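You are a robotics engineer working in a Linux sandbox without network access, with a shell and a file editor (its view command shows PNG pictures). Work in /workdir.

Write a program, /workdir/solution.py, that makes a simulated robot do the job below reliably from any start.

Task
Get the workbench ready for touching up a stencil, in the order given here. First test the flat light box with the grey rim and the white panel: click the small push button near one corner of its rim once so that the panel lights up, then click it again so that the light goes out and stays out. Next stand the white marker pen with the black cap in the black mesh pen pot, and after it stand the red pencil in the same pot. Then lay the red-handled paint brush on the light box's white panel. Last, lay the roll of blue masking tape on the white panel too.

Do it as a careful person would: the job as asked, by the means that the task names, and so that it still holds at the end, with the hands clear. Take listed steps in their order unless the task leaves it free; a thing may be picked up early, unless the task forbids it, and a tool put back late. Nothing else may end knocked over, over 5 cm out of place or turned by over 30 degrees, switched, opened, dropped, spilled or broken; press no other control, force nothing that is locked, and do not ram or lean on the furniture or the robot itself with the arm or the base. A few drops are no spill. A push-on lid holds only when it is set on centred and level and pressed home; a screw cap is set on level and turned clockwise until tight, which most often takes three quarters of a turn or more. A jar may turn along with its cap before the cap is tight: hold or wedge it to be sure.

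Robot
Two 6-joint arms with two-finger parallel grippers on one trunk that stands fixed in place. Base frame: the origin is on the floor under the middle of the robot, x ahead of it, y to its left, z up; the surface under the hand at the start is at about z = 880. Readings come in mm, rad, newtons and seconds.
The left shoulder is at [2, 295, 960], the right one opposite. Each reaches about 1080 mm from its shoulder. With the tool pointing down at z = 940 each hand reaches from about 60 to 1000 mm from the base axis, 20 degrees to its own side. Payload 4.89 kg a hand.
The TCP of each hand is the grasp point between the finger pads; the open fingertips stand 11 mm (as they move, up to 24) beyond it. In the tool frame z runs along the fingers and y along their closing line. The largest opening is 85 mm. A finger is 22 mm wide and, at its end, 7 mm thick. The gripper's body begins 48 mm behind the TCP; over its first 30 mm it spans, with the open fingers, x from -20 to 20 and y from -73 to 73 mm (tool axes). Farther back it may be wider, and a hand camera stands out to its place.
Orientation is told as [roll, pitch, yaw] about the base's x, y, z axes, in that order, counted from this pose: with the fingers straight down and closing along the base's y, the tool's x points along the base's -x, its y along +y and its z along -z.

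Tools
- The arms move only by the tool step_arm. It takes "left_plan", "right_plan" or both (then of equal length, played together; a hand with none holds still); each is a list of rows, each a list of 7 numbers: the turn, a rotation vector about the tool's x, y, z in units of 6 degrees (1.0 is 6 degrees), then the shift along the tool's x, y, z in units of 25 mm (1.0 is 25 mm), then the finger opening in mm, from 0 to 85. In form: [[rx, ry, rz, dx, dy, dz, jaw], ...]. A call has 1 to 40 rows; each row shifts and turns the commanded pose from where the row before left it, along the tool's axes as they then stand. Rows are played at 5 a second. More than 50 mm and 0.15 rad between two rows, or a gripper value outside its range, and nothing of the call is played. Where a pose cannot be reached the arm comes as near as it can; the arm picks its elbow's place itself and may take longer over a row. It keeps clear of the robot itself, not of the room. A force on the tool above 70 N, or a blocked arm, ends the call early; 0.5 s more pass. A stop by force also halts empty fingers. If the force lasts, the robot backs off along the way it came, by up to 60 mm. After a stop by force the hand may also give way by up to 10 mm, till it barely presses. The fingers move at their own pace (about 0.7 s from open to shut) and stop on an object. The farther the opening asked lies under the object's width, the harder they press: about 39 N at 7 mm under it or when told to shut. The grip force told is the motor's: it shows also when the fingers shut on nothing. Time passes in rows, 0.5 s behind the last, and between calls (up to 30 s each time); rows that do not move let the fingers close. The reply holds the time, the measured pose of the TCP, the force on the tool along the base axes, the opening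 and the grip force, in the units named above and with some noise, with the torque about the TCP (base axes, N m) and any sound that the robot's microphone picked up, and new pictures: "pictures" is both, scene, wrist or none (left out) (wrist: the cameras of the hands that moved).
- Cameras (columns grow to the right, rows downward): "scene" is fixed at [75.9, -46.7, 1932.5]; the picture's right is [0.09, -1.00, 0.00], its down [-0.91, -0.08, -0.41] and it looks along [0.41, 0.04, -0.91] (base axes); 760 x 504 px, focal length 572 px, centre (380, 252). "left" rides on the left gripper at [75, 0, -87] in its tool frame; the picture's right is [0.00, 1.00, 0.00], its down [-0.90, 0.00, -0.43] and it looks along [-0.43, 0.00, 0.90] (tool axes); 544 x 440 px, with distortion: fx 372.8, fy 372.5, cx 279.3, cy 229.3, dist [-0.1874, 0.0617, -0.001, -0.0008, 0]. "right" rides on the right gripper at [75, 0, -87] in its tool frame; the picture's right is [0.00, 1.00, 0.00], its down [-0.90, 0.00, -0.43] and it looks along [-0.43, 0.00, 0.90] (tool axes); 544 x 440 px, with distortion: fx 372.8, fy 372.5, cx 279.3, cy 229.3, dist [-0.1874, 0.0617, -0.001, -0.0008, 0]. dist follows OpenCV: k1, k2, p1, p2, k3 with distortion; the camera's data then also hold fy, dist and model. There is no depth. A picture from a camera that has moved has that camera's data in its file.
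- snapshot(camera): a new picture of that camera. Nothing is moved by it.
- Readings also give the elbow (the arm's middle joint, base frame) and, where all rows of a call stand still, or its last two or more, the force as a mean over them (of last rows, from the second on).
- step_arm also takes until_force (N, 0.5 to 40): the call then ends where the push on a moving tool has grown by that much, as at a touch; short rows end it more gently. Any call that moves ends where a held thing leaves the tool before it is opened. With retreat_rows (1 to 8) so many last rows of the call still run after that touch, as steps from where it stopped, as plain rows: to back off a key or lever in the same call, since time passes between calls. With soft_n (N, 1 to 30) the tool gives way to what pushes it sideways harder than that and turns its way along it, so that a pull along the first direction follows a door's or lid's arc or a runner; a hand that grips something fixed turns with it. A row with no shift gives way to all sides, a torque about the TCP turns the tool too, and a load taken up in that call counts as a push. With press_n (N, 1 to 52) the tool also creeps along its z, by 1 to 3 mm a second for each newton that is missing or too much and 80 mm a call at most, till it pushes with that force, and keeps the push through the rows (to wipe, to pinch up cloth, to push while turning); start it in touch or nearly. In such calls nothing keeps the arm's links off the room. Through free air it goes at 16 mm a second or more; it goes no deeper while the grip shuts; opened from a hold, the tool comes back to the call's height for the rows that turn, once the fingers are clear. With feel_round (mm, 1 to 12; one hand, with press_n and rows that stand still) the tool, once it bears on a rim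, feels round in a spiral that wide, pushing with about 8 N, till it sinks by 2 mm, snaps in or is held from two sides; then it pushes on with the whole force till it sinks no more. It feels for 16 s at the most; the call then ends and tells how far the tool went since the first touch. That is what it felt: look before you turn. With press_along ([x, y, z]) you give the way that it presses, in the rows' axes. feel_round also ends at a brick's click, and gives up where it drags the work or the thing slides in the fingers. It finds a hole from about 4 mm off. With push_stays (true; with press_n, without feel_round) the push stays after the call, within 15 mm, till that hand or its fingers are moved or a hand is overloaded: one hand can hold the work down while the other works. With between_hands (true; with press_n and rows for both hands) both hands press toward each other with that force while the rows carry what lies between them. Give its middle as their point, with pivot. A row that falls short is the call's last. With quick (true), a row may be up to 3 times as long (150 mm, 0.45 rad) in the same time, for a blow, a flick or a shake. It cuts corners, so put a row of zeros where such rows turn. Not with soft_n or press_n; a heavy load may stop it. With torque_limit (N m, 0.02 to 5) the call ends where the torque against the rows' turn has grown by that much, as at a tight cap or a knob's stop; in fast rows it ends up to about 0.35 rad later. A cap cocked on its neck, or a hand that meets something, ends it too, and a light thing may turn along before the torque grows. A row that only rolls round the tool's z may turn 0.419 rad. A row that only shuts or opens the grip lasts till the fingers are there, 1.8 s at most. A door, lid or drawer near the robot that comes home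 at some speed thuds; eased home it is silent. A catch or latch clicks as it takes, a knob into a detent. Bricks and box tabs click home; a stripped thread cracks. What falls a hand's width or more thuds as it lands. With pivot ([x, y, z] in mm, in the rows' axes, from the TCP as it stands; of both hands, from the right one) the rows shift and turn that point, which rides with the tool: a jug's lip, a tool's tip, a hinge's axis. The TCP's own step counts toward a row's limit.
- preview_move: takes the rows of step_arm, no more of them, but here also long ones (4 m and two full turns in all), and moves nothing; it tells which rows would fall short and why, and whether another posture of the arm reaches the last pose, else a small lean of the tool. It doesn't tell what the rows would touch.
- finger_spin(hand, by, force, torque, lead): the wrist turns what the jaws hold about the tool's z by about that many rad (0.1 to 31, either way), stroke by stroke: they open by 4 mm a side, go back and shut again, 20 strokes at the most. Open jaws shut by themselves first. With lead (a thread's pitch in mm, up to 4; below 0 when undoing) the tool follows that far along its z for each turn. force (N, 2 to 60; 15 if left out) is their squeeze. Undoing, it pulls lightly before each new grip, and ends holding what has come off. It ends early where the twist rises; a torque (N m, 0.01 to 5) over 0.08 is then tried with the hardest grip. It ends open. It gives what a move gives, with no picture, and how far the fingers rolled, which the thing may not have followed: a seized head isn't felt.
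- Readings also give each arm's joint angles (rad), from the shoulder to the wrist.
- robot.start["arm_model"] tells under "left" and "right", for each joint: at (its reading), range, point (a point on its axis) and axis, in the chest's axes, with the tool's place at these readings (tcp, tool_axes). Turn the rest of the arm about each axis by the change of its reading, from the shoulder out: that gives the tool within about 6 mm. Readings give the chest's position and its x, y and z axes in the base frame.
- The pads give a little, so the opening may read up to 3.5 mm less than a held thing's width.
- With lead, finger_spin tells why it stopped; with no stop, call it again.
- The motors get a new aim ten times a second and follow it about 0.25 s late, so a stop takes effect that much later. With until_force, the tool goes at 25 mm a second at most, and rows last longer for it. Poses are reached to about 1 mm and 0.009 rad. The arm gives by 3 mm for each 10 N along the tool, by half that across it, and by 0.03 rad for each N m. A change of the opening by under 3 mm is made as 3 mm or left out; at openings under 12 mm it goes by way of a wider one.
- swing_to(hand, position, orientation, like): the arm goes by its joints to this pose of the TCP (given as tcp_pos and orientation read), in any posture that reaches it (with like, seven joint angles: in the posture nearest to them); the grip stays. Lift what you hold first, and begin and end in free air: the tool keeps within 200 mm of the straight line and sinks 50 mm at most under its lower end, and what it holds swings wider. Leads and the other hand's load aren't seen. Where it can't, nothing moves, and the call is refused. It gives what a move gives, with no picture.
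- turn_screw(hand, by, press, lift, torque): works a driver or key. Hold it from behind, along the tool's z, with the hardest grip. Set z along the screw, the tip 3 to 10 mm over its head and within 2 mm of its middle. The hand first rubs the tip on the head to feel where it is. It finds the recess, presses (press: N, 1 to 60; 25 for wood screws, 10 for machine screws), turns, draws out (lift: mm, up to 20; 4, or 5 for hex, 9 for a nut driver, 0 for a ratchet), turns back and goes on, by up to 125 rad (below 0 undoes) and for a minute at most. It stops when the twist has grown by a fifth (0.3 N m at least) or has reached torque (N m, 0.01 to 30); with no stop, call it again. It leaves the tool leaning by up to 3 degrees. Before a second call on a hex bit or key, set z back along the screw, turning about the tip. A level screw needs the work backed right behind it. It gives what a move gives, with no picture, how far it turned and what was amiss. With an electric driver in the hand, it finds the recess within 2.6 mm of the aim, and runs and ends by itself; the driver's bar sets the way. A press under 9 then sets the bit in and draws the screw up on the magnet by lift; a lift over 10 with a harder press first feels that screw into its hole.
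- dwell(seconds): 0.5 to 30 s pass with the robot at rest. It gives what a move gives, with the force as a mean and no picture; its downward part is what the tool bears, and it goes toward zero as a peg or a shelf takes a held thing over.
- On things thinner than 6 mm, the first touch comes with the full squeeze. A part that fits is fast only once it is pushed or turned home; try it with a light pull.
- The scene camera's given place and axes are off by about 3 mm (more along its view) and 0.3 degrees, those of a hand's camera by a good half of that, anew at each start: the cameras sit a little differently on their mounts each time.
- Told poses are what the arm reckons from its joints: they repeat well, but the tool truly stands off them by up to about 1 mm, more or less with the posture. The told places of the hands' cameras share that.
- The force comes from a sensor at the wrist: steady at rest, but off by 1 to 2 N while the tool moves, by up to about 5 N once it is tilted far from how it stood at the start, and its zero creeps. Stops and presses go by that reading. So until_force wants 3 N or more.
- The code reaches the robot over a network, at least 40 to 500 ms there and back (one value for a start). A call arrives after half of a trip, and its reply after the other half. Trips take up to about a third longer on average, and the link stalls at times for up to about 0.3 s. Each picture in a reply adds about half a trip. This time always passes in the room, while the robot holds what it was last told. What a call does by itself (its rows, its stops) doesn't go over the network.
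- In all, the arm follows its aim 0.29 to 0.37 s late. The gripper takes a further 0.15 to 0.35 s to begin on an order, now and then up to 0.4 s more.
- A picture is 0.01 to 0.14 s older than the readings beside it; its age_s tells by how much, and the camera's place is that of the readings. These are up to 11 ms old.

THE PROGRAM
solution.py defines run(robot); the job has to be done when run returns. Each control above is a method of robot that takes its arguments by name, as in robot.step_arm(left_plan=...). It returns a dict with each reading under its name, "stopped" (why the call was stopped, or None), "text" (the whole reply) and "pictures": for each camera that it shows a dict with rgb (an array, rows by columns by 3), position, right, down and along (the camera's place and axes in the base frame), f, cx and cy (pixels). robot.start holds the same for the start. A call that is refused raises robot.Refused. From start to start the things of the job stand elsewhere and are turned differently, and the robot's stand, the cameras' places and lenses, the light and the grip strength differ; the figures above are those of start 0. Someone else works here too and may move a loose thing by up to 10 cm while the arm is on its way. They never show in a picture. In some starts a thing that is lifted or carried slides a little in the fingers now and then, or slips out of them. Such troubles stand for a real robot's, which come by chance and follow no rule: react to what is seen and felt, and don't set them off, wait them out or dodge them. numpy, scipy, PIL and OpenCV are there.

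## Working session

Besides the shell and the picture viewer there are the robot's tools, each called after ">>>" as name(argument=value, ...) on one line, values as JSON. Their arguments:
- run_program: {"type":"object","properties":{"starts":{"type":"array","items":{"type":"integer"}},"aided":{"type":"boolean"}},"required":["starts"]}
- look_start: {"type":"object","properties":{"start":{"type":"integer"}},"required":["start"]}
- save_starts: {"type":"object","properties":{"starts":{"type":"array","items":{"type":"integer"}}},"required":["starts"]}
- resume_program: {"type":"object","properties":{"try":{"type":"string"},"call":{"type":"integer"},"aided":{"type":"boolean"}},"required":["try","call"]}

Start 0 reads:
time: 0.0
left_tcp_pos: [366.1, 130.3, 1261.2]
left_orientation: [0.0, 0.0, 0.0]
left_wrist_force: [0.0, 0.0, 0.0]
left_wrist_torque: [0.0, 0.0, 0.0]
left_opening: 85.2
left_grasp_force: 0.0
left_joint angles: [0.435, -0.169, 0.0, 1.417, 1.248, 1.571, 0.435]
left_elbow: [-7.9, 444.0, 1379.0]
right_tcp_pos: [500.2, -252.1, 1189.7]
right_orientation: [0.0, 0.002, 0.0]
right_wrist_force: [0.0, 0.0, 0.0]
right_wrist_torque: [0.0, 0.0, 0.0]
right_opening: 85.2
right_grasp_force: 0.0
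right_joint angles: [0.077, -0.087, 0.0, 1.534, 1.445, 1.571, 0.075]
right_elbow: [23.1, -416.1, 1383.0]
chest position: [-0.3, -0.1, 960.0]
chest axes: [[1.0, 0.0, 0.0], [0.0, 1.0, 0.0], [0.0, 0.0, 1.0]]
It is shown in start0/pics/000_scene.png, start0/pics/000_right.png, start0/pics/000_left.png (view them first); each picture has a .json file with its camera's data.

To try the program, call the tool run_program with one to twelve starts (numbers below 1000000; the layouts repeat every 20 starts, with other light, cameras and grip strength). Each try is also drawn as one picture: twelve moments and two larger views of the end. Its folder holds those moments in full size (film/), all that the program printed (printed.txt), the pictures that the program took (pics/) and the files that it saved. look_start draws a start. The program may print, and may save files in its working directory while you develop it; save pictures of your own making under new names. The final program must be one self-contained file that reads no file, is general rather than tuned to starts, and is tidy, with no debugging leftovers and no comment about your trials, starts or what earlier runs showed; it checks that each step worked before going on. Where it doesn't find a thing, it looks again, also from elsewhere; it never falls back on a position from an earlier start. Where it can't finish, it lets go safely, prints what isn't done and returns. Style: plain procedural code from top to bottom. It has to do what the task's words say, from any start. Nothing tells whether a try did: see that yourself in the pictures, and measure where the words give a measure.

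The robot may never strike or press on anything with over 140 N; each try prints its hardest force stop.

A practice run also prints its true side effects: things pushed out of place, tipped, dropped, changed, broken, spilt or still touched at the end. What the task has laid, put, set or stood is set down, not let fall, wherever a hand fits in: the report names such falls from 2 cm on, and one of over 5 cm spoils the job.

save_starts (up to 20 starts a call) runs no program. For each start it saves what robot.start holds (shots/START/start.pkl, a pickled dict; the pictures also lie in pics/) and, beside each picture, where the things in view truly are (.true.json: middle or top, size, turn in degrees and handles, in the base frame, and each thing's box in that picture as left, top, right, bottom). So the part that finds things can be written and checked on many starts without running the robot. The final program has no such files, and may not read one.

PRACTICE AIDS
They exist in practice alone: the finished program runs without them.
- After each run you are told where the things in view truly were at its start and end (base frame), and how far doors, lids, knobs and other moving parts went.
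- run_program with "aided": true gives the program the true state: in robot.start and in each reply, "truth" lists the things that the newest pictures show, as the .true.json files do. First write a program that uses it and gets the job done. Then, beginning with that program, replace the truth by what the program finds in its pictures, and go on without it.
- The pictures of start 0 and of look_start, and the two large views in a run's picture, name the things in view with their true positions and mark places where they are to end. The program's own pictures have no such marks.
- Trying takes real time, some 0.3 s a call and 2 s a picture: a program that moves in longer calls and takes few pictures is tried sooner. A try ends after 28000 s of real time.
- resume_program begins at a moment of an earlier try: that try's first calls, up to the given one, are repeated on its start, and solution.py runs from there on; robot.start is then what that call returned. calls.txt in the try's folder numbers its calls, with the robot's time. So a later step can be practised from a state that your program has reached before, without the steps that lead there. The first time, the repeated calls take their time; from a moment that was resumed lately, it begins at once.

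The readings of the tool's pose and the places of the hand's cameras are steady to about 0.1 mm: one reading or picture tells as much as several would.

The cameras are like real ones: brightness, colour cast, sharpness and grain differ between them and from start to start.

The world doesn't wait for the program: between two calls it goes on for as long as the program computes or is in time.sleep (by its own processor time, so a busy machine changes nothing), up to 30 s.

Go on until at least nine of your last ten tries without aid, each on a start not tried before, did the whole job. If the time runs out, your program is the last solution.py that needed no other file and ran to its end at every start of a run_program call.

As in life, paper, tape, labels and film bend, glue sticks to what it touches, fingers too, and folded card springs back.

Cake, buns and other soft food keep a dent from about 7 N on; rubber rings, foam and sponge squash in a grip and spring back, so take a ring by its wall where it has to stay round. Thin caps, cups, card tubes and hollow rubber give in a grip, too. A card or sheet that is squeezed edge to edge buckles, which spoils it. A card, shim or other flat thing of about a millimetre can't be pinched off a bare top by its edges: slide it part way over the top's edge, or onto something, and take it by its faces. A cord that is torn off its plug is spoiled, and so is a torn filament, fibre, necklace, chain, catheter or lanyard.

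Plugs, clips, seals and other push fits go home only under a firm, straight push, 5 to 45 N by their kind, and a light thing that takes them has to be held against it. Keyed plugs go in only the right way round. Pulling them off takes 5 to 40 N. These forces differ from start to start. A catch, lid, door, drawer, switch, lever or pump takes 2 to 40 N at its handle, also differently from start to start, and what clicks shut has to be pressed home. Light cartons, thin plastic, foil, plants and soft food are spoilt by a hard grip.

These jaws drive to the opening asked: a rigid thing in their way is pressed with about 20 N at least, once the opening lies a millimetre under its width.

```bash
cd /workdir; ls -laR . | head -50; cat start0/pics/*.json; nproc; free -g; python3 -c "import cv2, numpy, scipy, sys; print(cv2.__version__, numpy.__version__, scipy.__version__, sys.version)"
```

```text
.:
total 16
drwxr-xr-x  4 agent agent 4096 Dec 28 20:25 .
drwxr-xr-x 22 root  root  4096 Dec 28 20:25 ..
drwxr-xr-x  2 agent agent 4096 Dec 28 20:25 pics
drwxr-xr-x  3 agent agent 4096 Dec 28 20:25 start0

./pics:
total 8
drwxr-xr-x 2 agent agent 4096 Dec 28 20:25 .
drwxr-xr-x 4 agent agent 4096 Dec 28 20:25 ..

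./start0:
total 12
drwxr-xr-x 3 agent agent 4096 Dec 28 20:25 .
drwxr-xr-x 4 agent agent 4096 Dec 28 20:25 ..
drwxr-xr-x 2 agent agent 4096 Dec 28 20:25 pics

./start0/pics:
total 1144
drwxr-xr-x 2 agent agent   4096 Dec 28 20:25 .
drwxr-xr-x 3 agent agent   4096 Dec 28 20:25 ..
-rw-r--r-- 1 agent agent    270 Jan  1  1970 000_left.json
-rw-r--r-- 1 agent agent 350854 Jan  1  1970 000_left.png
-rw-r--r-- 1 agent agent    271 Jan  1  1970 000_right.json
-rw-r--r-- 1 agent agent 277022 Jan  1  1970 000_right.png
-rw-r--r-- 1 agent agent    193 Jan  1  1970 000_scene.json
-rw-r--r-- 1 agent agent 518599 Jan  1  1970 000_scene.png
{"position": [291.3, 130.3, 1348.4], "right": [0.0004, 1.0, 0.0007], "down": [0.903, -0.0006, 0.4297], "along": [0.4297, 0.0004, -0.903], "f": 372.8, "cx": 279.3, "cy": 229.3, "fy": 372.5, "dist": [-0.1874, 0.0617, -0.001, -0.0008, 0], "model": "radial", "age_s": 0.033}{"position": [425.1, -251.6, 1276.7], "right": [-0.0004, 1.0, -0.0], "down": [0.9033, 0.0004, 0.4289], "along": [0.4289, 0.0001, -0.9033], "f": 372.8, "cx": 279.3, "cy": 229.3, "fy": 372.5, "dist": [-0.1874, 0.0617, -0.001, -0.0008, 0], "model": "radial", "age_s": 0.029}{"position": [75.9, -46.7, 1932.5], "right": [0.0854, -0.9963, 0.0], "down": [-0.9066, -0.0777, -0.4147], "along": [0.4132, 0.0354, -0.91], "f": 572.0, "cx": 380.0, "cy": 252.0, "age_s": 0.093}2
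               total        used        free      shared  buff/cache   available
Mem:               3           0           3           0           0           3
Swap:              0           0           0
4.12.0 2.3.5 1.16.1 3.13.15 (main, Aug  5 2026, 12:25:43) [GCC 15.3.0]
```

View /workdir/start0/pics/000_scene.png

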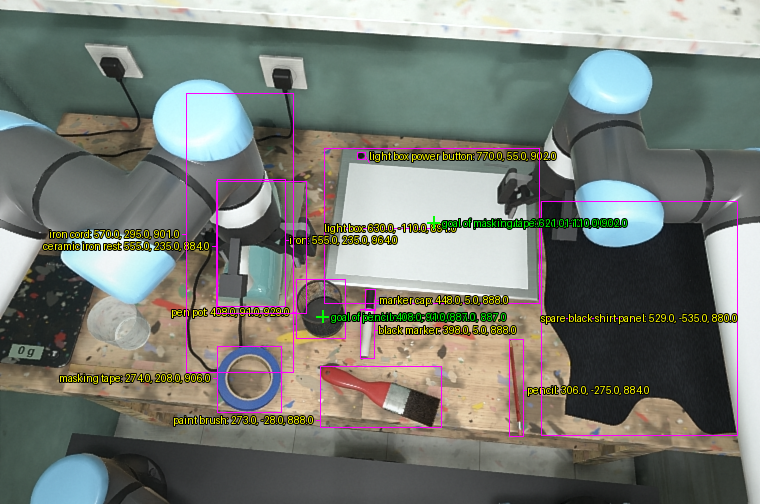

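View /workdir/start0/pics/000_right.png

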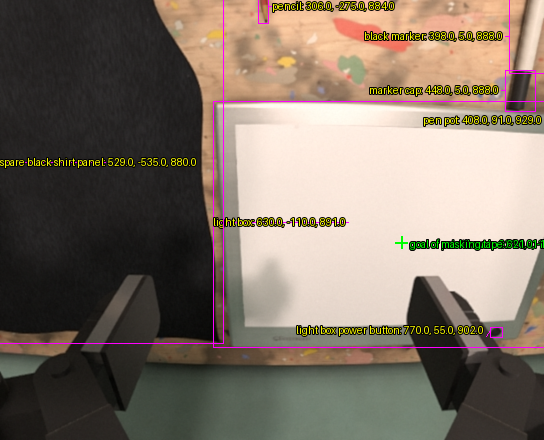

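View /workdir/start0/pics/000_left.png

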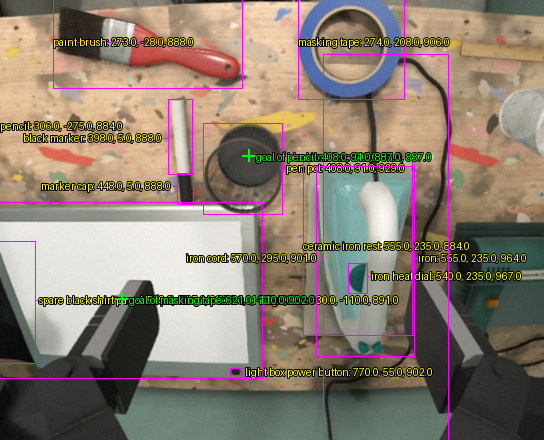

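>>> save_starts(starts=[0,1,2,3,4,5,6,7,8,9,10,11,12,13,14,15,16,17,18,19])

```text
shots/0: start.pkl, pics/000_scene.true.json, pics/000_right.true.json, pics/000_left.true.json
shots/1: start.pkl, pics/000_scene.true.json, pics/000_right.true.json, pics/000_left.true.json
shots/2: start.pkl, pics/000_scene.true.json, pics/000_right.true.json, pics/000_left.true.json
shots/3: start.pkl, pics/000_scene.true.json, pics/000_right.true.json, pics/000_left.true.json
shots/4: start.pkl, pics/000_scene.true.json, pics/000_right.true.json, pics/000_left.true.json
shots/5: start.pkl, pics/000_scene.true.json, pics/000_right.true.json, pics/000_left.true.json
shots/6: start.pkl, pics/000_scene.true.json, pics/000_right.true.json, pics/000_left.true.json
shots/7: start.pkl, pics/000_scene.true.json, pics/000_right.true.json, pics/000_left.true.json
shots/8: start.pkl, pics/000_scene.true.json, pics/000_right.true.json, pics/000_left.true.json
shots/9: start.pkl, pics/000_scene.true.json, pics/000_right.true.json, pics/000_left.true.json
shots/10: start.pkl, pics/000_scene.true.json, pics/000_right.true.json, pics/000_left.true.json
shots/11: start.pkl, pics/000_scene.true.json, pics/000_right.true.json, pics/000_left.true.json
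shots/12: start.pkl, pics/000_scene.true.json, pics/000_right.true.json, pics/000_left.true.json
shots/13: start.pkl, pics/000_scene.true.json, pics/000_right.true.json, pics/000_left.true.json
shots/14: start.pkl, pics/000_scene.true.json, pics/000_right.true.json, pics/000_left.true.json
shots/15: start.pkl, pics/000_scene.true.json, pics/000_right.true.json, pics/000_left.true.json
shots/16: start.pkl, pics/000_scene.true.json, pics/000_right.true.json, pics/000_left.true.json
shots/17: start.pkl, pics/000_scene.true.json, pics/000_right.true.json, pics/000_left.true.json
shots/18: start.pkl, pics/000_scene.true.json, pics/000_right.true.json, pics/000_left.true.json
shots/19: start.pkl, pics/000_scene.true.json, pics/000_right.true.json, pics/000_left.true.json
```

```bash
cd /workdir; ls -R shots/0; cat shots/0/pics/000_scene.true.json; python3 -c "
import pickle
d=pickle.load(open('shots/0/start.pkl','rb'))
for k,v in d.items():
    if k=='pictures':
        for c,p in v.items(): print(c,{a:(b if a!='rgb' else b.shape) for a,b in p.items()})
    else: print(k,repr(v))
"
```

```text
shots/0:
pics
start.pkl

shots/0/pics:
000_left.json
000_left.png
000_left.true.json
000_right.json
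000_right.png
000_right.true.json
000_scene.json
000_scene.png
000_scene.true.json
{"time_s": 0.0, "things": [{"name": "light box power button", "centre": [770.0, 55.0, 902.0], "handles": [[770.0, 55.0, 904.0]], "moves": "slides", "axis": [0.0, 0.0, -1.0], "now": -0.0, "shut_open": [0.0, 2.0], "box": [357, 152, 365, 159]}, {"name": "black marker", "centre": [398.0, 5.0, 888.0], "size": [17.0, 17.0, 124.0], "yaw": 90.0, "tilt": 90, "foot_top_z": [879.0, 898.0], "box": [360, 309, 374, 358]}, {"name": "pen pot", "centre": [408.0, 91.0, 929.0], "size": [80.0, 80.0, 98.0], "yaw": 87.0, "tilt": 0, "foot_top_z": [880.0, 978.0], "box": [296, 279, 345, 338]}, {"name": "pencil", "centre": [306.0, -275.0, 884.0], "size": [172.0, 8.0, 8.0], "yaw": 6.0, "tilt": 0, "foot_top_z": [880.0, 888.0], "box": [509, 339, 523, 436]}, {"name": "paint brush", "centre": [273.0, -28.0, 888.0], "size": [220.0, 51.0, 17.0], "yaw": -105.0, "tilt": 0, "foot_top_z": [880.0, 897.0], "handles": [[290.0, 34.0, 888.0]], "box": [320, 366, 441, 427]}, {"name": "light box top", "top": [621.0, -110.0, 902.0], "size": [370.0, 252.0], "yaw": 90.0}, {"name": "masking tape", "centre": [274.0, 208.0, 906.0], "size": [112.0, 112.0, 25.0], "yaw": 73.0, "tilt": 14, "foot_top_z": [876.0, 936.0], "box": [217, 346, 281, 412]}, {"name": "light box", "centre": [630.0, -110.0, 891.0], "size": [420.0, 320.0, 22.0], "yaw": 90.0, "tilt": 0, "foot_top_z": [880.0, 902.0], "box": [324, 148, 539, 303]}, {"name": "iron heat dial", "centre": [540.0, 235.0, 967.0], "handles": [[540.0, 235.0, 968.0]], "moves": "turns", "axis": [0.0, 0.0, -1.0], "pivot": [540.0, 235.0, 962.0], "now": 0.0, "shut_open": [0.0, 270.0]}, {"name": "marker cap", "centre": [448.0, 5.0, 888.0], "size": [17.0, 17.0, 40.0], "yaw": 90.0, "tilt": 90, "foot_top_z": [879.0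, 898.0], "box": [365, 289, 375, 310]}, {"name": "iron", "centre": [555.0, 235.0, 964.0], "size": [280.0, 115.0, 151.0], "yaw": 180.0, "tilt": 0, "foot_top_z": [888.0, 1039.0], "handles": [[545.0, 235.0, 1017.0]], "box": [217, 179, 285, 306]}, {"name": "spare black shirt panel", "centre": [529.0, -535.0, 880.0], "corners": [[264.0, -363.0, 880.0], [264.0, -700.0, 880.0], [793.0, -736.0, 880.0], [798.0, -338.0, 880.0]], "top_z": 880.0, "own_corners": [[793.0, -736.0, 880.0], [798.0, -338.0, 880.0], [264.0, -363.0, 880.0], [264.0, -700.0, 880.0]], "lies_open": 1.0, "box": [541, 201, 737, 435]}, {"name": "ceramic iron rest", "centre": [555.0, 235.0, 884.0], "size": [135.0, 290.0, 8.0], "yaw": 90.0, "tilt": 0, "foot_top_z": [880.0, 888.0], "box": [216, 181, 306, 313]}, {"name": "iron cord", "centre": [570.0, 295.0, 901.0], "corners": [[310.0, 232.0, 902.0], [827.0, 210.0, 1016.0], [778.0, 339.0, 883.0], [317.0, 328.0, 883.0]], "top_z": 1030.0, "box": [186, 93, 293, 372]}]}stopped None
text 'time: 0.0\nleft_tcp_pos: [366.1, 130.3, 1261.2]\nleft_orientation: [0.0, 0.0, 0.0]\nleft_wrist_force: [0.0, 0.0, 0.0]\nleft_wrist_torque: [0.0, 0.0, 0.0]\nleft_opening: 85.2\nleft_grasp_force: 0.0\nleft_joint angles: [0.435, -0.169, 0.0, 1.417, 1.248, 1.571, 0.435]\nleft_elbow: [-7.9, 444.0, 1379.0]\nright_tcp_pos: [500.2, -252.1, 1189.7]\nright_orientation: [0.0, 0.002, 0.0]\nright_wrist_force: [0.0, 0.0, 0.0]\nright_wrist_torque: [0.0, 0.0, 0.0]\nright_opening: 85.2\nright_grasp_force: 0.0\nright_joint angles: [0.077, -0.087, 0.0, 1.534, 1.445, 1.571, 0.075]\nright_elbow: [23.1, -416.1, 1383.0]\nchest position: [-0.3, -0.1, 960.0]\nchest axes: [[1.0, 0.0, 0.0], [0.0, 1.0, 0.0], [0.0, 0.0, 1.0]]'
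time 0.0
left_tcp_pos [366.1, 130.3, 1261.2]
left_orientation [0.0, 0.0, 0.0]
left_wrist_force [0.0, 0.0, 0.0]
left_wrist_torque [0.0, 0.0, 0.0]
left_opening 85.2
left_grasp_force 0.0
left_joint angles [0.435, -0.169, 0.0, 1.417, 1.248, 1.571, 0.435]
left_elbow [-7.9, 444.0, 1379.0]
right_tcp_pos [500.2, -252.1, 1189.7]
right_orientation [0.0, 0.002, 0.0]
right_wrist_force [0.0, 0.0, 0.0]
right_wrist_torque [0.0, 0.0, 0.0]
right_opening 85.2
right_grasp_force 0.0
right_joint angles [0.077, -0.087, 0.0, 1.534, 1.445, 1.571, 0.075]
right_elbow [23.1, -416.1, 1383.0]
chest position [-0.3, -0.1, 960.0]
chest axes [[1.0, 0.0, 0.0], [0.0, 1.0, 0.0], [0.0, 0.0, 1.0]]
scene {'position': array([  75.9,  -46.7, 1932.5]), 'right': array([ 0.0854, -0.9963,  0.    ]), 'down': array([-0.9066, -0.0777, -0.4147]), 'along': array([ 0.4132,  0.0354, -0.91  ]), 'f': 572.0, 'cx': 380.0, 'cy': 252.0, 'age_s': 0.093, 'rgb': (504, 760, 3)}
right {'position': array([ 425.1, -251.6, 1276.7]), 'right': array([-4.e-04,  1.e+00, -0.e+00]), 'down': array([9.033e-01, 4.000e-04, 4.289e-01]), 'along': array([ 4.289e-01,  1.000e-04, -9.033e-01]), 'f': 372.8, 'cx': 279.3, 'cy': 229.3, 'fy': 372.5, 'dist': array([-0.1874,  0.0617, -0.001 , -0.0008,  0.    ]), 'model': 'radial', 'age_s': 0.029, 'rgb': (440, 544, 3)}
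left {'position': array([ 291.3,  130.3, 1348.4]), 'right': array([4.e-04, 1.e+00, 7.e-04]), 'down': array([ 9.030e-01, -6.000e-04,  4.297e-01]), 'along': array([ 4.297e-01,  4.000e-04, -9.030e-01]), 'f': 372.8, 'cx': 279.3, 'cy': 229.3, 'fy': 372.5, 'dist': array([-0.1874,  0.0617, -0.001 , -0.0008,  0.    ]), 'model': 'radial', 'age_s': 0.033, 'rgb': (440, 544, 3)}
arm_model {'left': {'at': [0.43441, -0.16982, 0.0, 1.41808, 1.24774, 1.57062, 0.43406], 'range': [[-2.96706, 2.96706], [-1.65806, 1.95477], [0.0, 0.0], [0.03491, 2.86234], [-1.15192, 4.76475], [-2.96706, 2.96706], [-3.05433, 3.05433]], 'point': [[60.0, 420.0, 0.0], [1.9, 294.8, 0.0], [1.9, 294.8, 0.0], [-8.1, 443.9, 418.9], [329.2, 287.4, 543.2], [275.7, 172.2, 543.2], [366.4, 130.1, 443.1]], 'axis': [[0.0, 0.0, -1.0], [0.4208, 0.9072, 0.0], [0.0, 0.0, 0.0], [0.4208, 0.9072, 0.0], [-0.4208, -0.9072, 0.0], [0.9072, -0.4208, -0.0005], [0.0005, -0.0001, 1.0]], 'slides': [False, False, False, False, False, False, False], 'tcp': [366.3, 130.2, 301.1], 'tool_axes': [[-1.0, 0.0002, 0.0005], [0.0002, 1.0, 0.0001], [-0.0005, 0.0001, -1.0]]}, 'right': {'at': [0.07627, -0.08692, 0.0, 1.5338, 1.44548, 1.57097, 0.07575], 'range': [[-2.96706, 2.96706], [-1.65806, 1.95477], [0.0, 0.0], [0.03491, 2.86234], [-1.15192, 4.76475], [-2.96706, 2.96706], [-3.05433, 3.05433]], 'point': [[60.0, -420.0, 0.0], [49.5, -282.4, 0.0], [49.5, -282.4, 0.0], [22.7, -415.8, 423.4], [410.6, -386.2, 471.8], [400.9, -259.6, 471.8], [500.5, -252.0, 371.7]], 'axis': [[0.0, 0.0, 1.0], [-0.0761, 0.9971, 0.0], [0.0, 0.0, 0.0], [-0.0761, 0.9971, 0.0], [0.0761, -0.9971, 0.0], [-0.9971, -0.0761, 0.0014], [-0.0014, -0.0004, -1.0]], 'slides': [False, False, False, False, False, False, False], 'tcp': [500.3, -252.1, 229.7], 'tool_axes': [[-1.0, -0.0004, 0.0014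], [-0.0004, 1.0, -0.0004], [-0.0014, -0.0004, -1.0]]}}
```

```bash
cd /workdir; mkdir -p dev; cat > dev/mont.py <<'E'
import pickle,cv2,numpy as np,json
for g in range(5):
    ims=[]
    for s in range(4*g,4*g+4):
        d=pickle.load(open(f'shots/{s}/start.pkl','rb'))
        im=d['pictures']['scene']['rgb'][:,:,::-1].copy()
        cv2.putText(im,str(s),(10,30),0,1,(0,0,255),2)
        ims.append(im)
    cv2.imwrite(f'dev/m{g}.png',np.vstack([np.hstack(ims[:2]),np.hstack(ims[2:])]))
for s in range(20):
    d=pickle.load(open(f'shots/{s}/start.pkl','rb'))
    T={}
    for c in ['scene','left','right']:
        for t in json.load(open(f'shots/{s}/pics/000_{c}.true.json'))['things']: T[t['name']]=t
    print('---',s,d['left_tcp_pos'],d['right_tcp_pos'],d['left_orientation'],d['right_orientation'],d['pictures']['scene']['position'],d['pictures']['scene']['f'])
    for n in sorted(T):
        t=T[n]
        if n in('light box power button','black marker','marker cap','pen pot','pencil','paint brush','masking tape','light box','iron'):
            print('   ',n,t.get('centre'),t.get('size'),t.get('yaw'),t.get('tilt'),t.get('foot_top_z'))
    print('    others',[n for n in T if n not in ('light box power button','black marker','marker cap','pen pot','pencil','paint brush','masking tape','light box','light box top','iron')])
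E
python3 dev/mont.py
```

```text
--- 0 [366.1, 130.3, 1261.2] [500.2, -252.1, 1189.7] [0.0, 0.0, 0.0] [0.0, 0.002, 0.0] [  75.9  -46.7 1932.5] 572.0
    black marker [398.0, 5.0, 888.0] [17.0, 17.0, 124.0] 90.0 90 [879.0, 898.0]
    iron [555.0, 235.0, 964.0] [280.0, 115.0, 151.0] 180.0 0 [888.0, 1039.0]
    light box [630.0, -110.0, 891.0] [420.0, 320.0, 22.0] 90.0 0 [880.0, 902.0]
    light box power button [770.0, 55.0, 902.0] None None None None
    marker cap [448.0, 5.0, 888.0] [17.0, 17.0, 40.0] 90.0 90 [879.0, 898.0]
    masking tape [274.0, 208.0, 906.0] [112.0, 112.0, 25.0] 73.0 14 [876.0, 936.0]
    paint brush [273.0, -28.0, 888.0] [220.0, 51.0, 17.0] -105.0 0 [880.0, 897.0]
    pen pot [408.0, 91.0, 929.0] [80.0, 80.0, 98.0] 87.0 0 [880.0, 978.0]
    pencil [306.0, -275.0, 884.0] [172.0, 8.0, 8.0] 6.0 0 [880.0, 888.0]
    others ['iron heat dial', 'spare black shirt panel', 'ceramic iron rest', 'iron cord']
--- 1 [382.9, 62.0, 1257.3] [496.7, -259.7, 1229.9] [0.0, 0.0, 0.0] [0.0, 0.0, 0.0] [ 281.8 -111.2 1932.2] 617.9
    black marker [448.0, -95.0, 888.0] [17.0, 17.0, 124.0] 90.0 90 [879.0, 898.0]
    iron [605.0, 135.0, 964.0] [280.0, 115.0, 151.0] 180.0 0 [888.0, 1039.0]
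    light box [680.0, -210.0, 891.0] [420.0, 320.0, 22.0] 90.0 0 [880.0, 902.0]
    light box power button [820.0, -45.0, 902.0] None None None None
    marker cap [498.0, -95.0, 888.0] [17.0, 17.0, 40.0] 90.0 90 [879.0, 898.0]
    masking tape [324.0, 108.0, 906.0] [112.0, 112.0, 25.0] 73.0 14 [876.0, 936.0]
    paint brush [340.0, -150.0, 888.0] [220.0, 51.0, 17.0] 90.0 0 [880.0, 897.0]
    pen pot [430.0, 10.0, 929.0] [80.0, 80.0, 98.0] 90.0 0 [880.0, 978.0]
    pencil [461.0, -283.0, 884.0] [172.0, 8.0, 8.0] 111.0 0 [880.0, 888.0]
    others ['iron heat dial', 'ceramic iron rest', 'mixing cup', 'iron cord']
--- 2 [418.8, 222.8, 1285.5] [498.3, -256.5, 1209.7] [-0.002, -0.002, -0.002] [0.0, -0.002, 0.0] [ 121.   120.3 1901.6] 541.1
    black marker [398.0, 5.0, 888.0] [17.0, 17.0, 124.0] 90.0 90 [879.0, 898.0]
    iron [555.0, 235.0, 964.0] [280.0, 115.0, 151.0] 180.0 0 [888.0, 1039.0]
    light box [630.0, -110.0, 891.0] [420.0, 320.0, 22.0] 90.0 0 [880.0, 902.0]
    light box power button [770.0, 55.0, 902.0] None None None None
    marker cap [448.0, 5.0, 888.0] [17.0, 17.0, 40.0] 90.0 90 [879.0, 898.0]
    masking tape [274.0, 208.0, 906.0] [112.0, 112.0, 25.0] 73.0 14 [876.0, 936.0]
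    paint brush [280.0, -37.0, 888.0] [220.0, 51.0, 17.0] 98.0 0 [880.0, 897.0]
    pen pot [400.0, 90.0, 929.0] [80.0, 80.0, 98.0] -21.0 0 [880.0, 978.0]
    pencil [397.0, -223.0, 884.0] [172.0, 8.0, 8.0] 84.0 0 [880.0, 888.0]
    others ['iron heat dial', 'funnel', 'iron cord', 'ceramic iron rest', 'spare black shirt panel', 'mixing cup']
--- 3 [363.8, 135.6, 1279.5] [511.5, -229.5, 1219.1] [0.0, 0.0, 0.0] [0.0, 0.0, 0.0] [ 171.5  -31.  1913.3] 482.9
    black marker [448.0, 55.0, 888.0] [17.0, 17.0, 124.0] 90.0 90 [879.0, 898.0]
    light box [680.0, -60.0, 891.0] [420.0, 320.0, 22.0] 90.0 0 [880.0, 902.0]
    light box power button [820.0, 105.0, 902.0] None None None None
    marker cap [498.0, 55.0, 888.0] [17.0, 17.0, 40.0] 90.0 90 [879.0, 898.0]
    masking tape [327.0, 251.0, 903.0] [112.0, 112.0, 25.0] 77.0 11 [877.0, 930.0]
    paint brush [347.0, -91.0, 888.0] [220.0, 51.0, 17.0] -81.0 0 [880.0, 897.0]
    pen pot [348.0, 144.0, 929.0] [80.0, 80.0, 98.0] -98.0 0 [880.0, 978.0]
    pencil [420.0, -180.0, 884.0] [172.0, 8.0, 8.0] 90.0 0 [880.0, 888.0]
    others ['tub of green ink', 'tub of black ink', 'iron heat dial', 'spare black shirt panel']
--- 4 [361.4, 140.4, 1278.9] [453.2, -139.7, 1225.8] [0.0, 0.0, 0.0] [0.002, 0.0, 0.0] [ 118.8   81.1 1906.9] 526.1
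    black marker [398.0, 5.0, 888.0] [17.0, 17.0, 124.0] 90.0 90 [879.0, 898.0]
    iron [555.0, 235.0, 964.0] [280.0, 115.0, 151.0] 180.0 0 [888.0, 1039.0]
    light box [630.0, -110.0, 891.0] [420.0, 320.0, 22.0] 90.0 0 [880.0, 902.0]
    light box power button [770.0, 55.0, 902.0] None None None None
    marker cap [448.0, 5.0, 888.0] [17.0, 17.0, 40.0] 90.0 90 [879.0, 898.0]
    masking tape [274.0, 208.0, 906.0] [112.0, 112.0, 25.0] 73.0 14 [876.0, 936.0]
    paint brush [290.0, -50.0, 888.0] [220.0, 51.0, 17.0] 90.0 0 [880.0, 897.0]
    pen pot [380.0, 110.0, 929.0] [80.0, 80.0, 98.0] 90.0 0 [880.0, 978.0]
    pencil [389.0, -193.0, 884.0] [172.0, 8.0, 8.0] -128.0 0 [880.0, 888.0]
    others ['iron heat dial', 'funnel', 'ceramic iron rest']
--- 5 [395.2, 262.3, 1282.7] [378.4, -85.6, 1249.6] [0.0, 0.0, 0.0] [0.0, 0.002, 0.0] [ 136.5   38.7 1956.1] 582.7
    black marker [348.0, 55.0, 888.0] [17.0, 17.0, 124.0] 90.0 90 [879.0, 898.0]
    iron [505.0, 285.0, 964.0] [280.0, 115.0, 151.0] 180.0 0 [888.0, 1039.0]
    light box [580.0, -60.0, 891.0] [420.0, 320.0, 22.0] 90.0 0 [880.0, 902.0]
    light box power button [720.0, 105.0, 902.0] None None None None
    marker cap [398.0, 55.0, 888.0] [17.0, 17.0, 40.0] 90.0 90 [879.0, 898.0]
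    masking tape [225.0, 261.0, 905.0] [112.0, 112.0, 25.0] 72.0 13 [876.0, 933.0]
    paint brush [218.0, -75.0, 888.0] [220.0, 51.0, 17.0] -83.0 0 [880.0, 897.0]
    pen pot [304.0, 128.0, 929.0] [80.0, 80.0, 98.0] -165.0 0 [880.0, 978.0]
    pencil [307.0, -61.0, 884.0] [172.0, 8.0, 8.0] 105.0 0 [880.0, 888.0]
    others ['iron heat dial', 'iron cord', 'ceramic iron rest', 'mixing cup', 'iron plug']
--- 6 [364.7, 132.4, 1282.7] [421.8, -216.6, 1256.5] [0.0, 0.0, 0.0] [0.0, 0.0, 0.0] [ 133.6  -71.8 1919.1] 509.0
    black marker [398.0, 5.0, 888.0] [17.0, 17.0, 124.0] 90.0 90 [879.0, 898.0]
    iron [555.0, 236.0, 964.0] [280.0, 115.0, 151.0] 180.0 0 [888.0, 1039.0]
    light box [630.0, -110.0, 891.0] [420.0, 320.0, 22.0] 90.0 0 [880.0, 902.0]
    light box power button [770.0, 55.0, 902.0] None None None None
    marker cap [448.0, 5.0, 888.0] [17.0, 17.0, 40.0] 90.0 90 [879.0, 898.0]
    masking tape [274.0, 208.0, 906.0] [112.0, 112.0, 25.0] 73.0 14 [876.0, 936.0]
    paint brush [280.0, -137.0, 888.0] [220.0, 51.0, 17.0] -91.0 0 [880.0, 897.0]
    pen pot [380.0, 110.0, 929.0] [80.0, 80.0, 98.0] 90.0 0 [880.0, 978.0]
    pencil [391.0, -158.0, 884.0] [172.0, 8.0, 8.0] -74.0 0 [880.0, 888.0]
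    others ['iron heat dial', 'tub of green ink']
--- 7 [381.8, 69.9, 1224.1] [436.7, -351.5, 1247.5] [0.0, -0.002, 0.0] [0.0, 0.0, 0.0] [ 326.4  -91.2 1963.4] 532.9
    black marker [448.0, -95.0, 888.0] [17.0, 17.0, 124.0] 90.0 90 [879.0, 898.0]
    iron [605.0, 135.0, 964.0] [280.0, 115.0, 151.0] 180.0 0 [888.0, 1039.0]
    light box power button [820.0, -45.0, 902.0] None None None None
    marker cap [498.0, -95.0, 888.0] [17.0, 17.0, 40.0] 90.0 90 [879.0, 898.0]
    masking tape [324.0, 108.0, 906.0] [112.0, 112.0, 25.0] 73.0 14 [876.0, 936.0]
    paint brush [303.0, -92.0, 888.0] [220.0, 51.0, 17.0] 83.0 0 [880.0, 897.0]
    pen pot [430.0, -25.0, 929.0] [80.0, 80.0, 98.0] -97.0 0 [880.0, 978.0]
    pencil [382.0, -367.0, 884.0] [172.0, 8.0, 8.0] 5.0 0 [880.0, 888.0]
    others ['iron heat dial', 'mixing cup', 'ceramic iron rest', 'iron cord', 'stirring stick']
--- 8 [376.9, 90.8, 1283.3] [488.2, -342.5, 1189.7] [0.0, 0.0, 0.0] [0.0, 0.0, 0.0] [ 313.5    5.3 2026.9] 692.4
    black marker [348.0, -45.0, 888.0] [17.0, 17.0, 124.0] 90.0 90 [879.0, 898.0]
    iron [505.0, 186.0, 964.0] [280.0, 115.0, 151.0] 180.0 0 [888.0, 1039.0]
    light box [580.0, -160.0, 891.0] [420.0, 320.0, 22.0] 90.0 0 [880.0, 902.0]
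    light box power button [720.0, 5.0, 902.0] None None None None
    marker cap [398.0, -45.0, 888.0] [17.0, 17.0, 40.0] 90.0 90 [879.0, 898.0]
    masking tape [227.0, 151.0, 904.0] [112.0, 112.0, 25.0] 77.0 12 [877.0, 931.0]
    paint brush [271.0, -196.0, 888.0] [220.0, 51.0, 17.0] -85.0 0 [880.0, 897.0]
    pen pot [330.0, 60.0, 929.0] [80.0, 80.0, 98.0] 90.0 0 [880.0, 978.0]
    pencil [191.0, -178.0, 884.0] [172.0, 8.0, 8.0] -87.0 0 [880.0, 888.0]
    others ['iron heat dial', 'funnel', 'measuring jug', 'spare black shirt panel', 'ceramic iron rest', 'iron cord']
--- 9 [433.3, 193.3, 1266.6] [445.1, -164.1, 1197.1] [0.0, 0.0, 0.0] [-0.002, -0.004, 0.0] [ 112.7  152.1 1913.2] 532.7
    black marker [348.0, 55.0, 888.0] [17.0, 17.0, 124.0] 90.0 90 [879.0, 898.0]
    iron [505.0, 285.0, 964.0] [280.0, 115.0, 151.0] 180.0 0 [888.0, 1039.0]
    light box [580.0, -60.0, 891.0] [420.0, 320.0, 22.0] 90.0 0 [880.0, 902.0]
    light box power button [720.0, 105.0, 902.0] None None None None
    marker cap [398.0, 55.0, 888.0] [17.0, 17.0, 40.0] 90.0 90 [879.0, 898.0]
    masking tape [225.0, 261.0, 905.0] [112.0, 112.0, 25.0] 72.0 13 [876.0, 933.0]
    paint brush [229.0, -49.0, 888.0] [220.0, 51.0, 17.0] -83.0 0 [880.0, 897.0]
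    pen pot [271.0, 138.0, 929.0] [80.0, 80.0, 98.0] 90.0 0 [880.0, 978.0]
    pencil [370.0, -89.0, 884.0] [172.0, 8.0, 8.0] 98.0 0 [880.0, 888.0]
    others ['iron heat dial', 'funnel', 'ceramic iron rest', 'iron cord', 'iron plug']
--- 10 [384.2, 55.4, 1245.4] [459.5, -320.6, 1217.3] [0.0, 0.0, 0.0] [0.0, 0.002, 0.0] [ 272.8 -152.7 1937.9] 622.0
    black marker [348.0, -45.0, 888.0] [17.0, 17.0, 124.0] 90.0 90 [879.0, 898.0]
    iron [505.0, 185.0, 964.0] [280.0, 115.0, 151.0] 180.0 0 [888.0, 1039.0]
    light box [580.0, -160.0, 891.0] [420.0, 320.0, 22.0] 90.0 0 [880.0, 902.0]
    light box power button [720.0, 5.0, 902.0] None None None None
    marker cap [398.0, -45.0, 888.0] [17.0, 17.0, 40.0] 90.0 90 [879.0, 898.0]
    masking tape [224.0, 158.0, 906.0] [112.0, 112.0, 25.0] 73.0 14 [876.0, 936.0]
    paint brush [226.0, -193.0, 888.0] [220.0, 51.0, 17.0] 82.0 0 [880.0, 897.0]
    pen pot [233.0, 38.0, 929.0] [80.0, 80.0, 98.0] -94.0 0 [880.0, 978.0]
    pencil [363.0, -240.0, 884.0] [172.0, 8.0, 8.0] -104.0 0 [880.0, 888.0]
    others ['iron heat dial', 'ceramic iron rest', 'iron cord', 'spare black shirt panel', 'iron plug']
--- 11 [512.5, 328.5, 1210.9] [377.5, -89.3, 1283.0] [0.0, 0.0, 0.002] [0.0, 0.0, 0.002] [ 303.7   51.  1965.7] 606.9
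    black marker [448.0, 55.0, 888.0] [17.0, 17.0, 124.0] 90.0 90 [879.0, 898.0]
    iron [605.0, 286.0, 964.0] [280.0, 115.0, 151.0] 180.0 0 [888.0, 1039.0]
    light box power button [820.0, 105.0, 902.0] None None None None
    masking tape [324.0, 258.0, 906.0] [112.0, 112.0, 25.0] 73.0 14 [876.0, 936.0]
    paint brush [316.0, 2.0, 888.0] [220.0, 51.0, 17.0] -102.0 0 [880.0, 897.0]
    pen pot [430.0, 160.0, 929.0] [80.0, 80.0, 98.0] 90.0 0 [880.0, 978.0]
    pencil [422.0, -52.0, 884.0] [172.0, 8.0, 8.0] -74.0 0 [880.0, 888.0]
    others ['iron heat dial', 'iron cord', 'ceramic iron rest', 'mixing cup', 'heat gun switch', 'heat gun', 'iron plug', 'stirring stick']
--- 12 [437.9, 181.1, 1262.5] [422.5, -215.4, 1245.2] [0.0, 0.0, 0.0] [0.0, 0.0, 0.0] [ 307.2 -102.8 1938.5] 578.6
    black marker [448.0, 5.0, 888.0] [17.0, 17.0, 124.0] 90.0 90 [879.0, 898.0]
    iron [605.0, 235.0, 964.0] [280.0, 115.0, 151.0] 180.0 0 [888.0, 1039.0]
    light box [680.0, -110.0, 891.0] [420.0, 320.0, 22.0] 90.0 0 [880.0, 902.0]
    light box power button [820.0, 55.0, 902.0] None None None None
    marker cap [498.0, 5.0, 888.0] [17.0, 17.0, 40.0] 90.0 90 [879.0, 898.0]
    masking tape [327.0, 201.0, 903.0] [112.0, 112.0, 25.0] 77.0 11 [877.0, 930.0]
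    paint brush [361.0, -145.0, 888.0] [220.0, 51.0, 17.0] 90.0 0 [880.0, 897.0]
    pen pot [367.0, 81.0, 929.0] [80.0, 80.0, 98.0] -176.0 0 [880.0, 978.0]
    pencil [437.0, -181.0, 884.0] [172.0, 8.0, 8.0] -77.0 0 [880.0, 888.0]
    others ['iron heat dial', 'ceramic iron rest', 'iron cord', 'tub of green ink', 'mixing cup']
--- 13 [378.4, 87.2, 1275.6] [411.9, -234.5, 1259.6] [0.0, 0.0, 0.0] [0.0, -0.002, -0.002] [ 550.8 -146.1 1976.8] 673.1
    black marker [448.0, -45.0, 888.0] [17.0, 17.0, 124.0] 90.0 90 [879.0, 898.0]
    iron [605.0, 185.0, 964.0] [280.0, 115.0, 151.0] 180.0 0 [888.0, 1039.0]
    light box power button [820.0, 5.0, 902.0] None None None None
    marker cap [498.0, -45.0, 888.0] [17.0, 17.0, 40.0] 90.0 90 [879.0, 898.0]
    masking tape [324.0, 158.0, 906.0] [112.0, 112.0, 25.0] 73.0 14 [876.0, 936.0]
    paint brush [340.0, -100.0, 888.0] [220.0, 51.0, 17.0] 90.0 0 [880.0, 897.0]
    pen pot [430.0, 60.0, 929.0] [80.0, 80.0, 98.0] 90.0 0 [880.0, 978.0]
    pencil [398.0, -351.0, 884.0] [172.0, 8.0, 8.0] -176.0 0 [880.0, 888.0]
    others ['iron heat dial']
--- 14 [376.2, 96.4, 1234.4] [451.7, -332.9, 1274.8] [0.0, 0.0, -0.004] [-0.002, -0.002, -0.002] [ 250.6 -109.2 1958.6] 607.9
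    black marker [348.0, -45.0, 888.0] [17.0, 17.0, 124.0] 90.0 90 [879.0, 898.0]
    iron [505.0, 185.0, 964.0] [280.0, 115.0, 151.0] 180.0 0 [888.0, 1039.0]
    light box [580.0, -160.0, 891.0] [420.0, 320.0, 22.0] 90.0 0 [880.0, 902.0]
    light box power button [720.0, 5.0, 902.0] None None None None
    marker cap [398.0, -45.0, 888.0] [17.0, 17.0, 40.0] 90.0 90 [879.0, 898.0]
    masking tape [224.0, 158.0, 906.0] [112.0, 112.0, 25.0] 73.0 14 [876.0, 936.0]
    paint brush [243.0, -216.0, 888.0] [220.0, 51.0, 17.0] 110.0 0 [880.0, 897.0]
    pen pot [330.0, 60.0, 929.0] [80.0, 80.0, 98.0] 90.0 0 [880.0, 978.0]
    pencil [346.0, -189.0, 884.0] [172.0, 8.0, 8.0] 105.0 0 [880.0, 888.0]
    others ['iron heat dial', 'ceramic iron rest', 'iron cord', 'mixing cup', 'iron plug']
--- 15 [507.2, 319.1, 1236.8] [381.2, -73.8, 1227.6] [0.0, 0.0, 0.001] [0.0, 0.0, 0.0] [ 258.   115.3 1947.8] 536.2
    black marker [348.0, 55.0, 888.0] [17.0, 17.0, 124.0] 90.0 90 [879.0, 898.0]
    iron [505.0, 285.0, 964.0] [280.0, 115.0, 151.0] 180.0 0 [888.0, 1039.0]
    light box power button [720.0, 105.0, 902.0] None None None None
    marker cap [398.0, 55.0, 888.0] [17.0, 17.0, 40.0] 90.0 90 [879.0, 898.0]
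    masking tape [225.0, 265.0, 904.0] [112.0, 112.0, 25.0] 70.0 12 [876.0, 932.0]
    paint brush [240.0, 0.0, 888.0] [220.0, 51.0, 17.0] 90.0 0 [880.0, 897.0]
    pen pot [334.0, 133.0, 929.0] [80.0, 80.0, 98.0] 108.0 0 [880.0, 978.0]
    pencil [304.0, -219.0, 884.0] [172.0, 8.0, 8.0] 162.0 0 [880.0, 888.0]
    others ['iron heat dial', 'funnel', 'iron plug', 'iron cord', 'ceramic iron rest', 'heat gun switch', 'heat gun']
--- 16 [462.5, 104.4, 1211.8] [514.9, -221.2, 1189.4] [0.0, 0.002, -0.002] [0.0, 0.0, 0.0] [ 249.6  -71.5 1917.5] 577.9
    black marker [348.0, -45.0, 888.0] [17.0, 17.0, 124.0] 90.0 90 [879.0, 898.0]
    iron [505.0, 185.0, 964.0] [280.0, 115.0, 151.0] 180.0 0 [888.0, 1039.0]
    light box [580.0, -160.0, 891.0] [420.0, 320.0, 22.0] 90.0 0 [880.0, 902.0]
    light box power button [720.0, 5.0, 902.0] None None None None
    marker cap [398.0, -45.0, 888.0] [17.0, 17.0, 40.0] 90.0 90 [879.0, 898.0]
    masking tape [224.0, 158.0, 906.0] [112.0, 112.0, 25.0] 73.0 14 [876.0, 936.0]
    paint brush [240.0, -100.0, 888.0] [220.0, 51.0, 17.0] 90.0 0 [880.0, 897.0]
    pen pot [330.0, 60.0, 929.0] [80.0, 80.0, 98.0] 90.0 0 [880.0, 978.0]
    pencil [364.0, -216.0, 884.0] [172.0, 8.0, 8.0] 84.0 0 [880.0, 888.0]
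    others ['iron heat dial', 'ceramic iron rest', 'iron cord', 'iron plug', 'heat gun switch', 'heat gun']
--- 17 [454.7, 327.5, 1253.5] [374.1, -100.4, 1261.1] [0.0, 0.0, 0.0] [-0.002, 0.002, 0.004] [ 160.7  -18.2 1934.3] 465.3
    black marker [398.0, 55.0, 888.0] [17.0, 17.0, 124.0] 90.0 90 [879.0, 898.0]
    iron [555.0, 285.0, 964.0] [280.0, 115.0, 151.0] 180.0 0 [888.0, 1039.0]
    light box power button [770.0, 105.0, 902.0] None None None None
    marker cap [448.0, 55.0, 888.0] [17.0, 17.0, 40.0] 90.0 90 [879.0, 898.0]
    masking tape [277.0, 251.0, 903.0] [112.0, 112.0, 25.0] 77.0 11 [877.0, 930.0]
    paint brush [290.0, 0.0, 888.0] [220.0, 51.0, 17.0] 90.0 0 [880.0, 897.0]
    pen pot [380.0, 160.0, 929.0] [80.0, 80.0, 98.0] 90.0 0 [880.0, 978.0]
    pencil [349.0, -95.0, 884.0] [172.0, 8.0, 8.0] 85.0 0 [880.0, 888.0]
    others ['iron heat dial', 'iron cord', 'ceramic iron rest', 'mixing cup', 'heat gun switch', 'heat gun', 'iron plug']
--- 18 [444.4, 165.6, 1199.9] [484.8, -281.3, 1207.1] [0.0, 0.0, -0.001] [0.0, 0.0, 0.0] [ 181.2  131.5 1872.4] 504.6
    black marker [348.0, 5.0, 888.0] [17.0, 17.0, 124.0] 90.0 90 [879.0, 898.0]
    iron [505.0, 235.0, 964.0] [280.0, 115.0, 151.0] 180.0 0 [888.0, 1039.0]
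    light box [580.0, -110.0, 891.0] [420.0, 320.0, 22.0] 90.0 0 [880.0, 902.0]
    light box power button [720.0, 55.0, 902.0] None None None None
    marker cap [398.0, 5.0, 888.0] [17.0, 17.0, 40.0] 90.0 90 [879.0, 898.0]
    masking tape [224.0, 208.0, 906.0] [112.0, 112.0, 25.0] 73.0 14 [876.0, 936.0]
    paint brush [233.0, -220.0, 888.0] [220.0, 51.0, 17.0] -89.0 0 [880.0, 897.0]
    pen pot [291.0, 72.0, 929.0] [80.0, 80.0, 98.0] -87.0 0 [880.0, 978.0]
    pencil [358.0, -144.0, 884.0] [172.0, 8.0, 8.0] 89.0 0 [880.0, 888.0]
    others ['iron heat dial', 'ceramic iron rest', 'iron cord', 'funnel', 'iron plug', 'heat gun switch']
--- 19 [343.5, 180.4, 1290.0] [456.3, -129.3, 1200.7] [0.0, 0.0, 0.0] [0.002, 0.003, -0.002] [3.9740e+02 9.0000e-01 1.9883e+03] 592.1
    black marker [448.0, 5.0, 888.0] [17.0, 17.0, 124.0] 90.0 90 [879.0, 898.0]
    light box [680.0, -110.0, 891.0] [420.0, 320.0, 22.0] 90.0 0 [880.0, 902.0]
    light box power button [820.0, 55.0, 902.0] None None None None
    marker cap [498.0, 5.0, 888.0] [17.0, 17.0, 40.0] 90.0 90 [879.0, 898.0]
    masking tape [324.0, 208.0, 906.0] [112.0, 112.0, 25.0] 73.0 14 [876.0, 936.0]
    paint brush [315.0, -11.0, 888.0] [220.0, 51.0, 17.0] -80.0 0 [880.0, 897.0]
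    pen pot [439.0, 89.0, 929.0] [80.0, 80.0, 98.0] -82.0 0 [880.0, 978.0]
    pencil [416.0, -110.0, 884.0] [172.0, 8.0, 8.0] 101.0 0 [880.0, 888.0]
    others ['iron heat dial']
```

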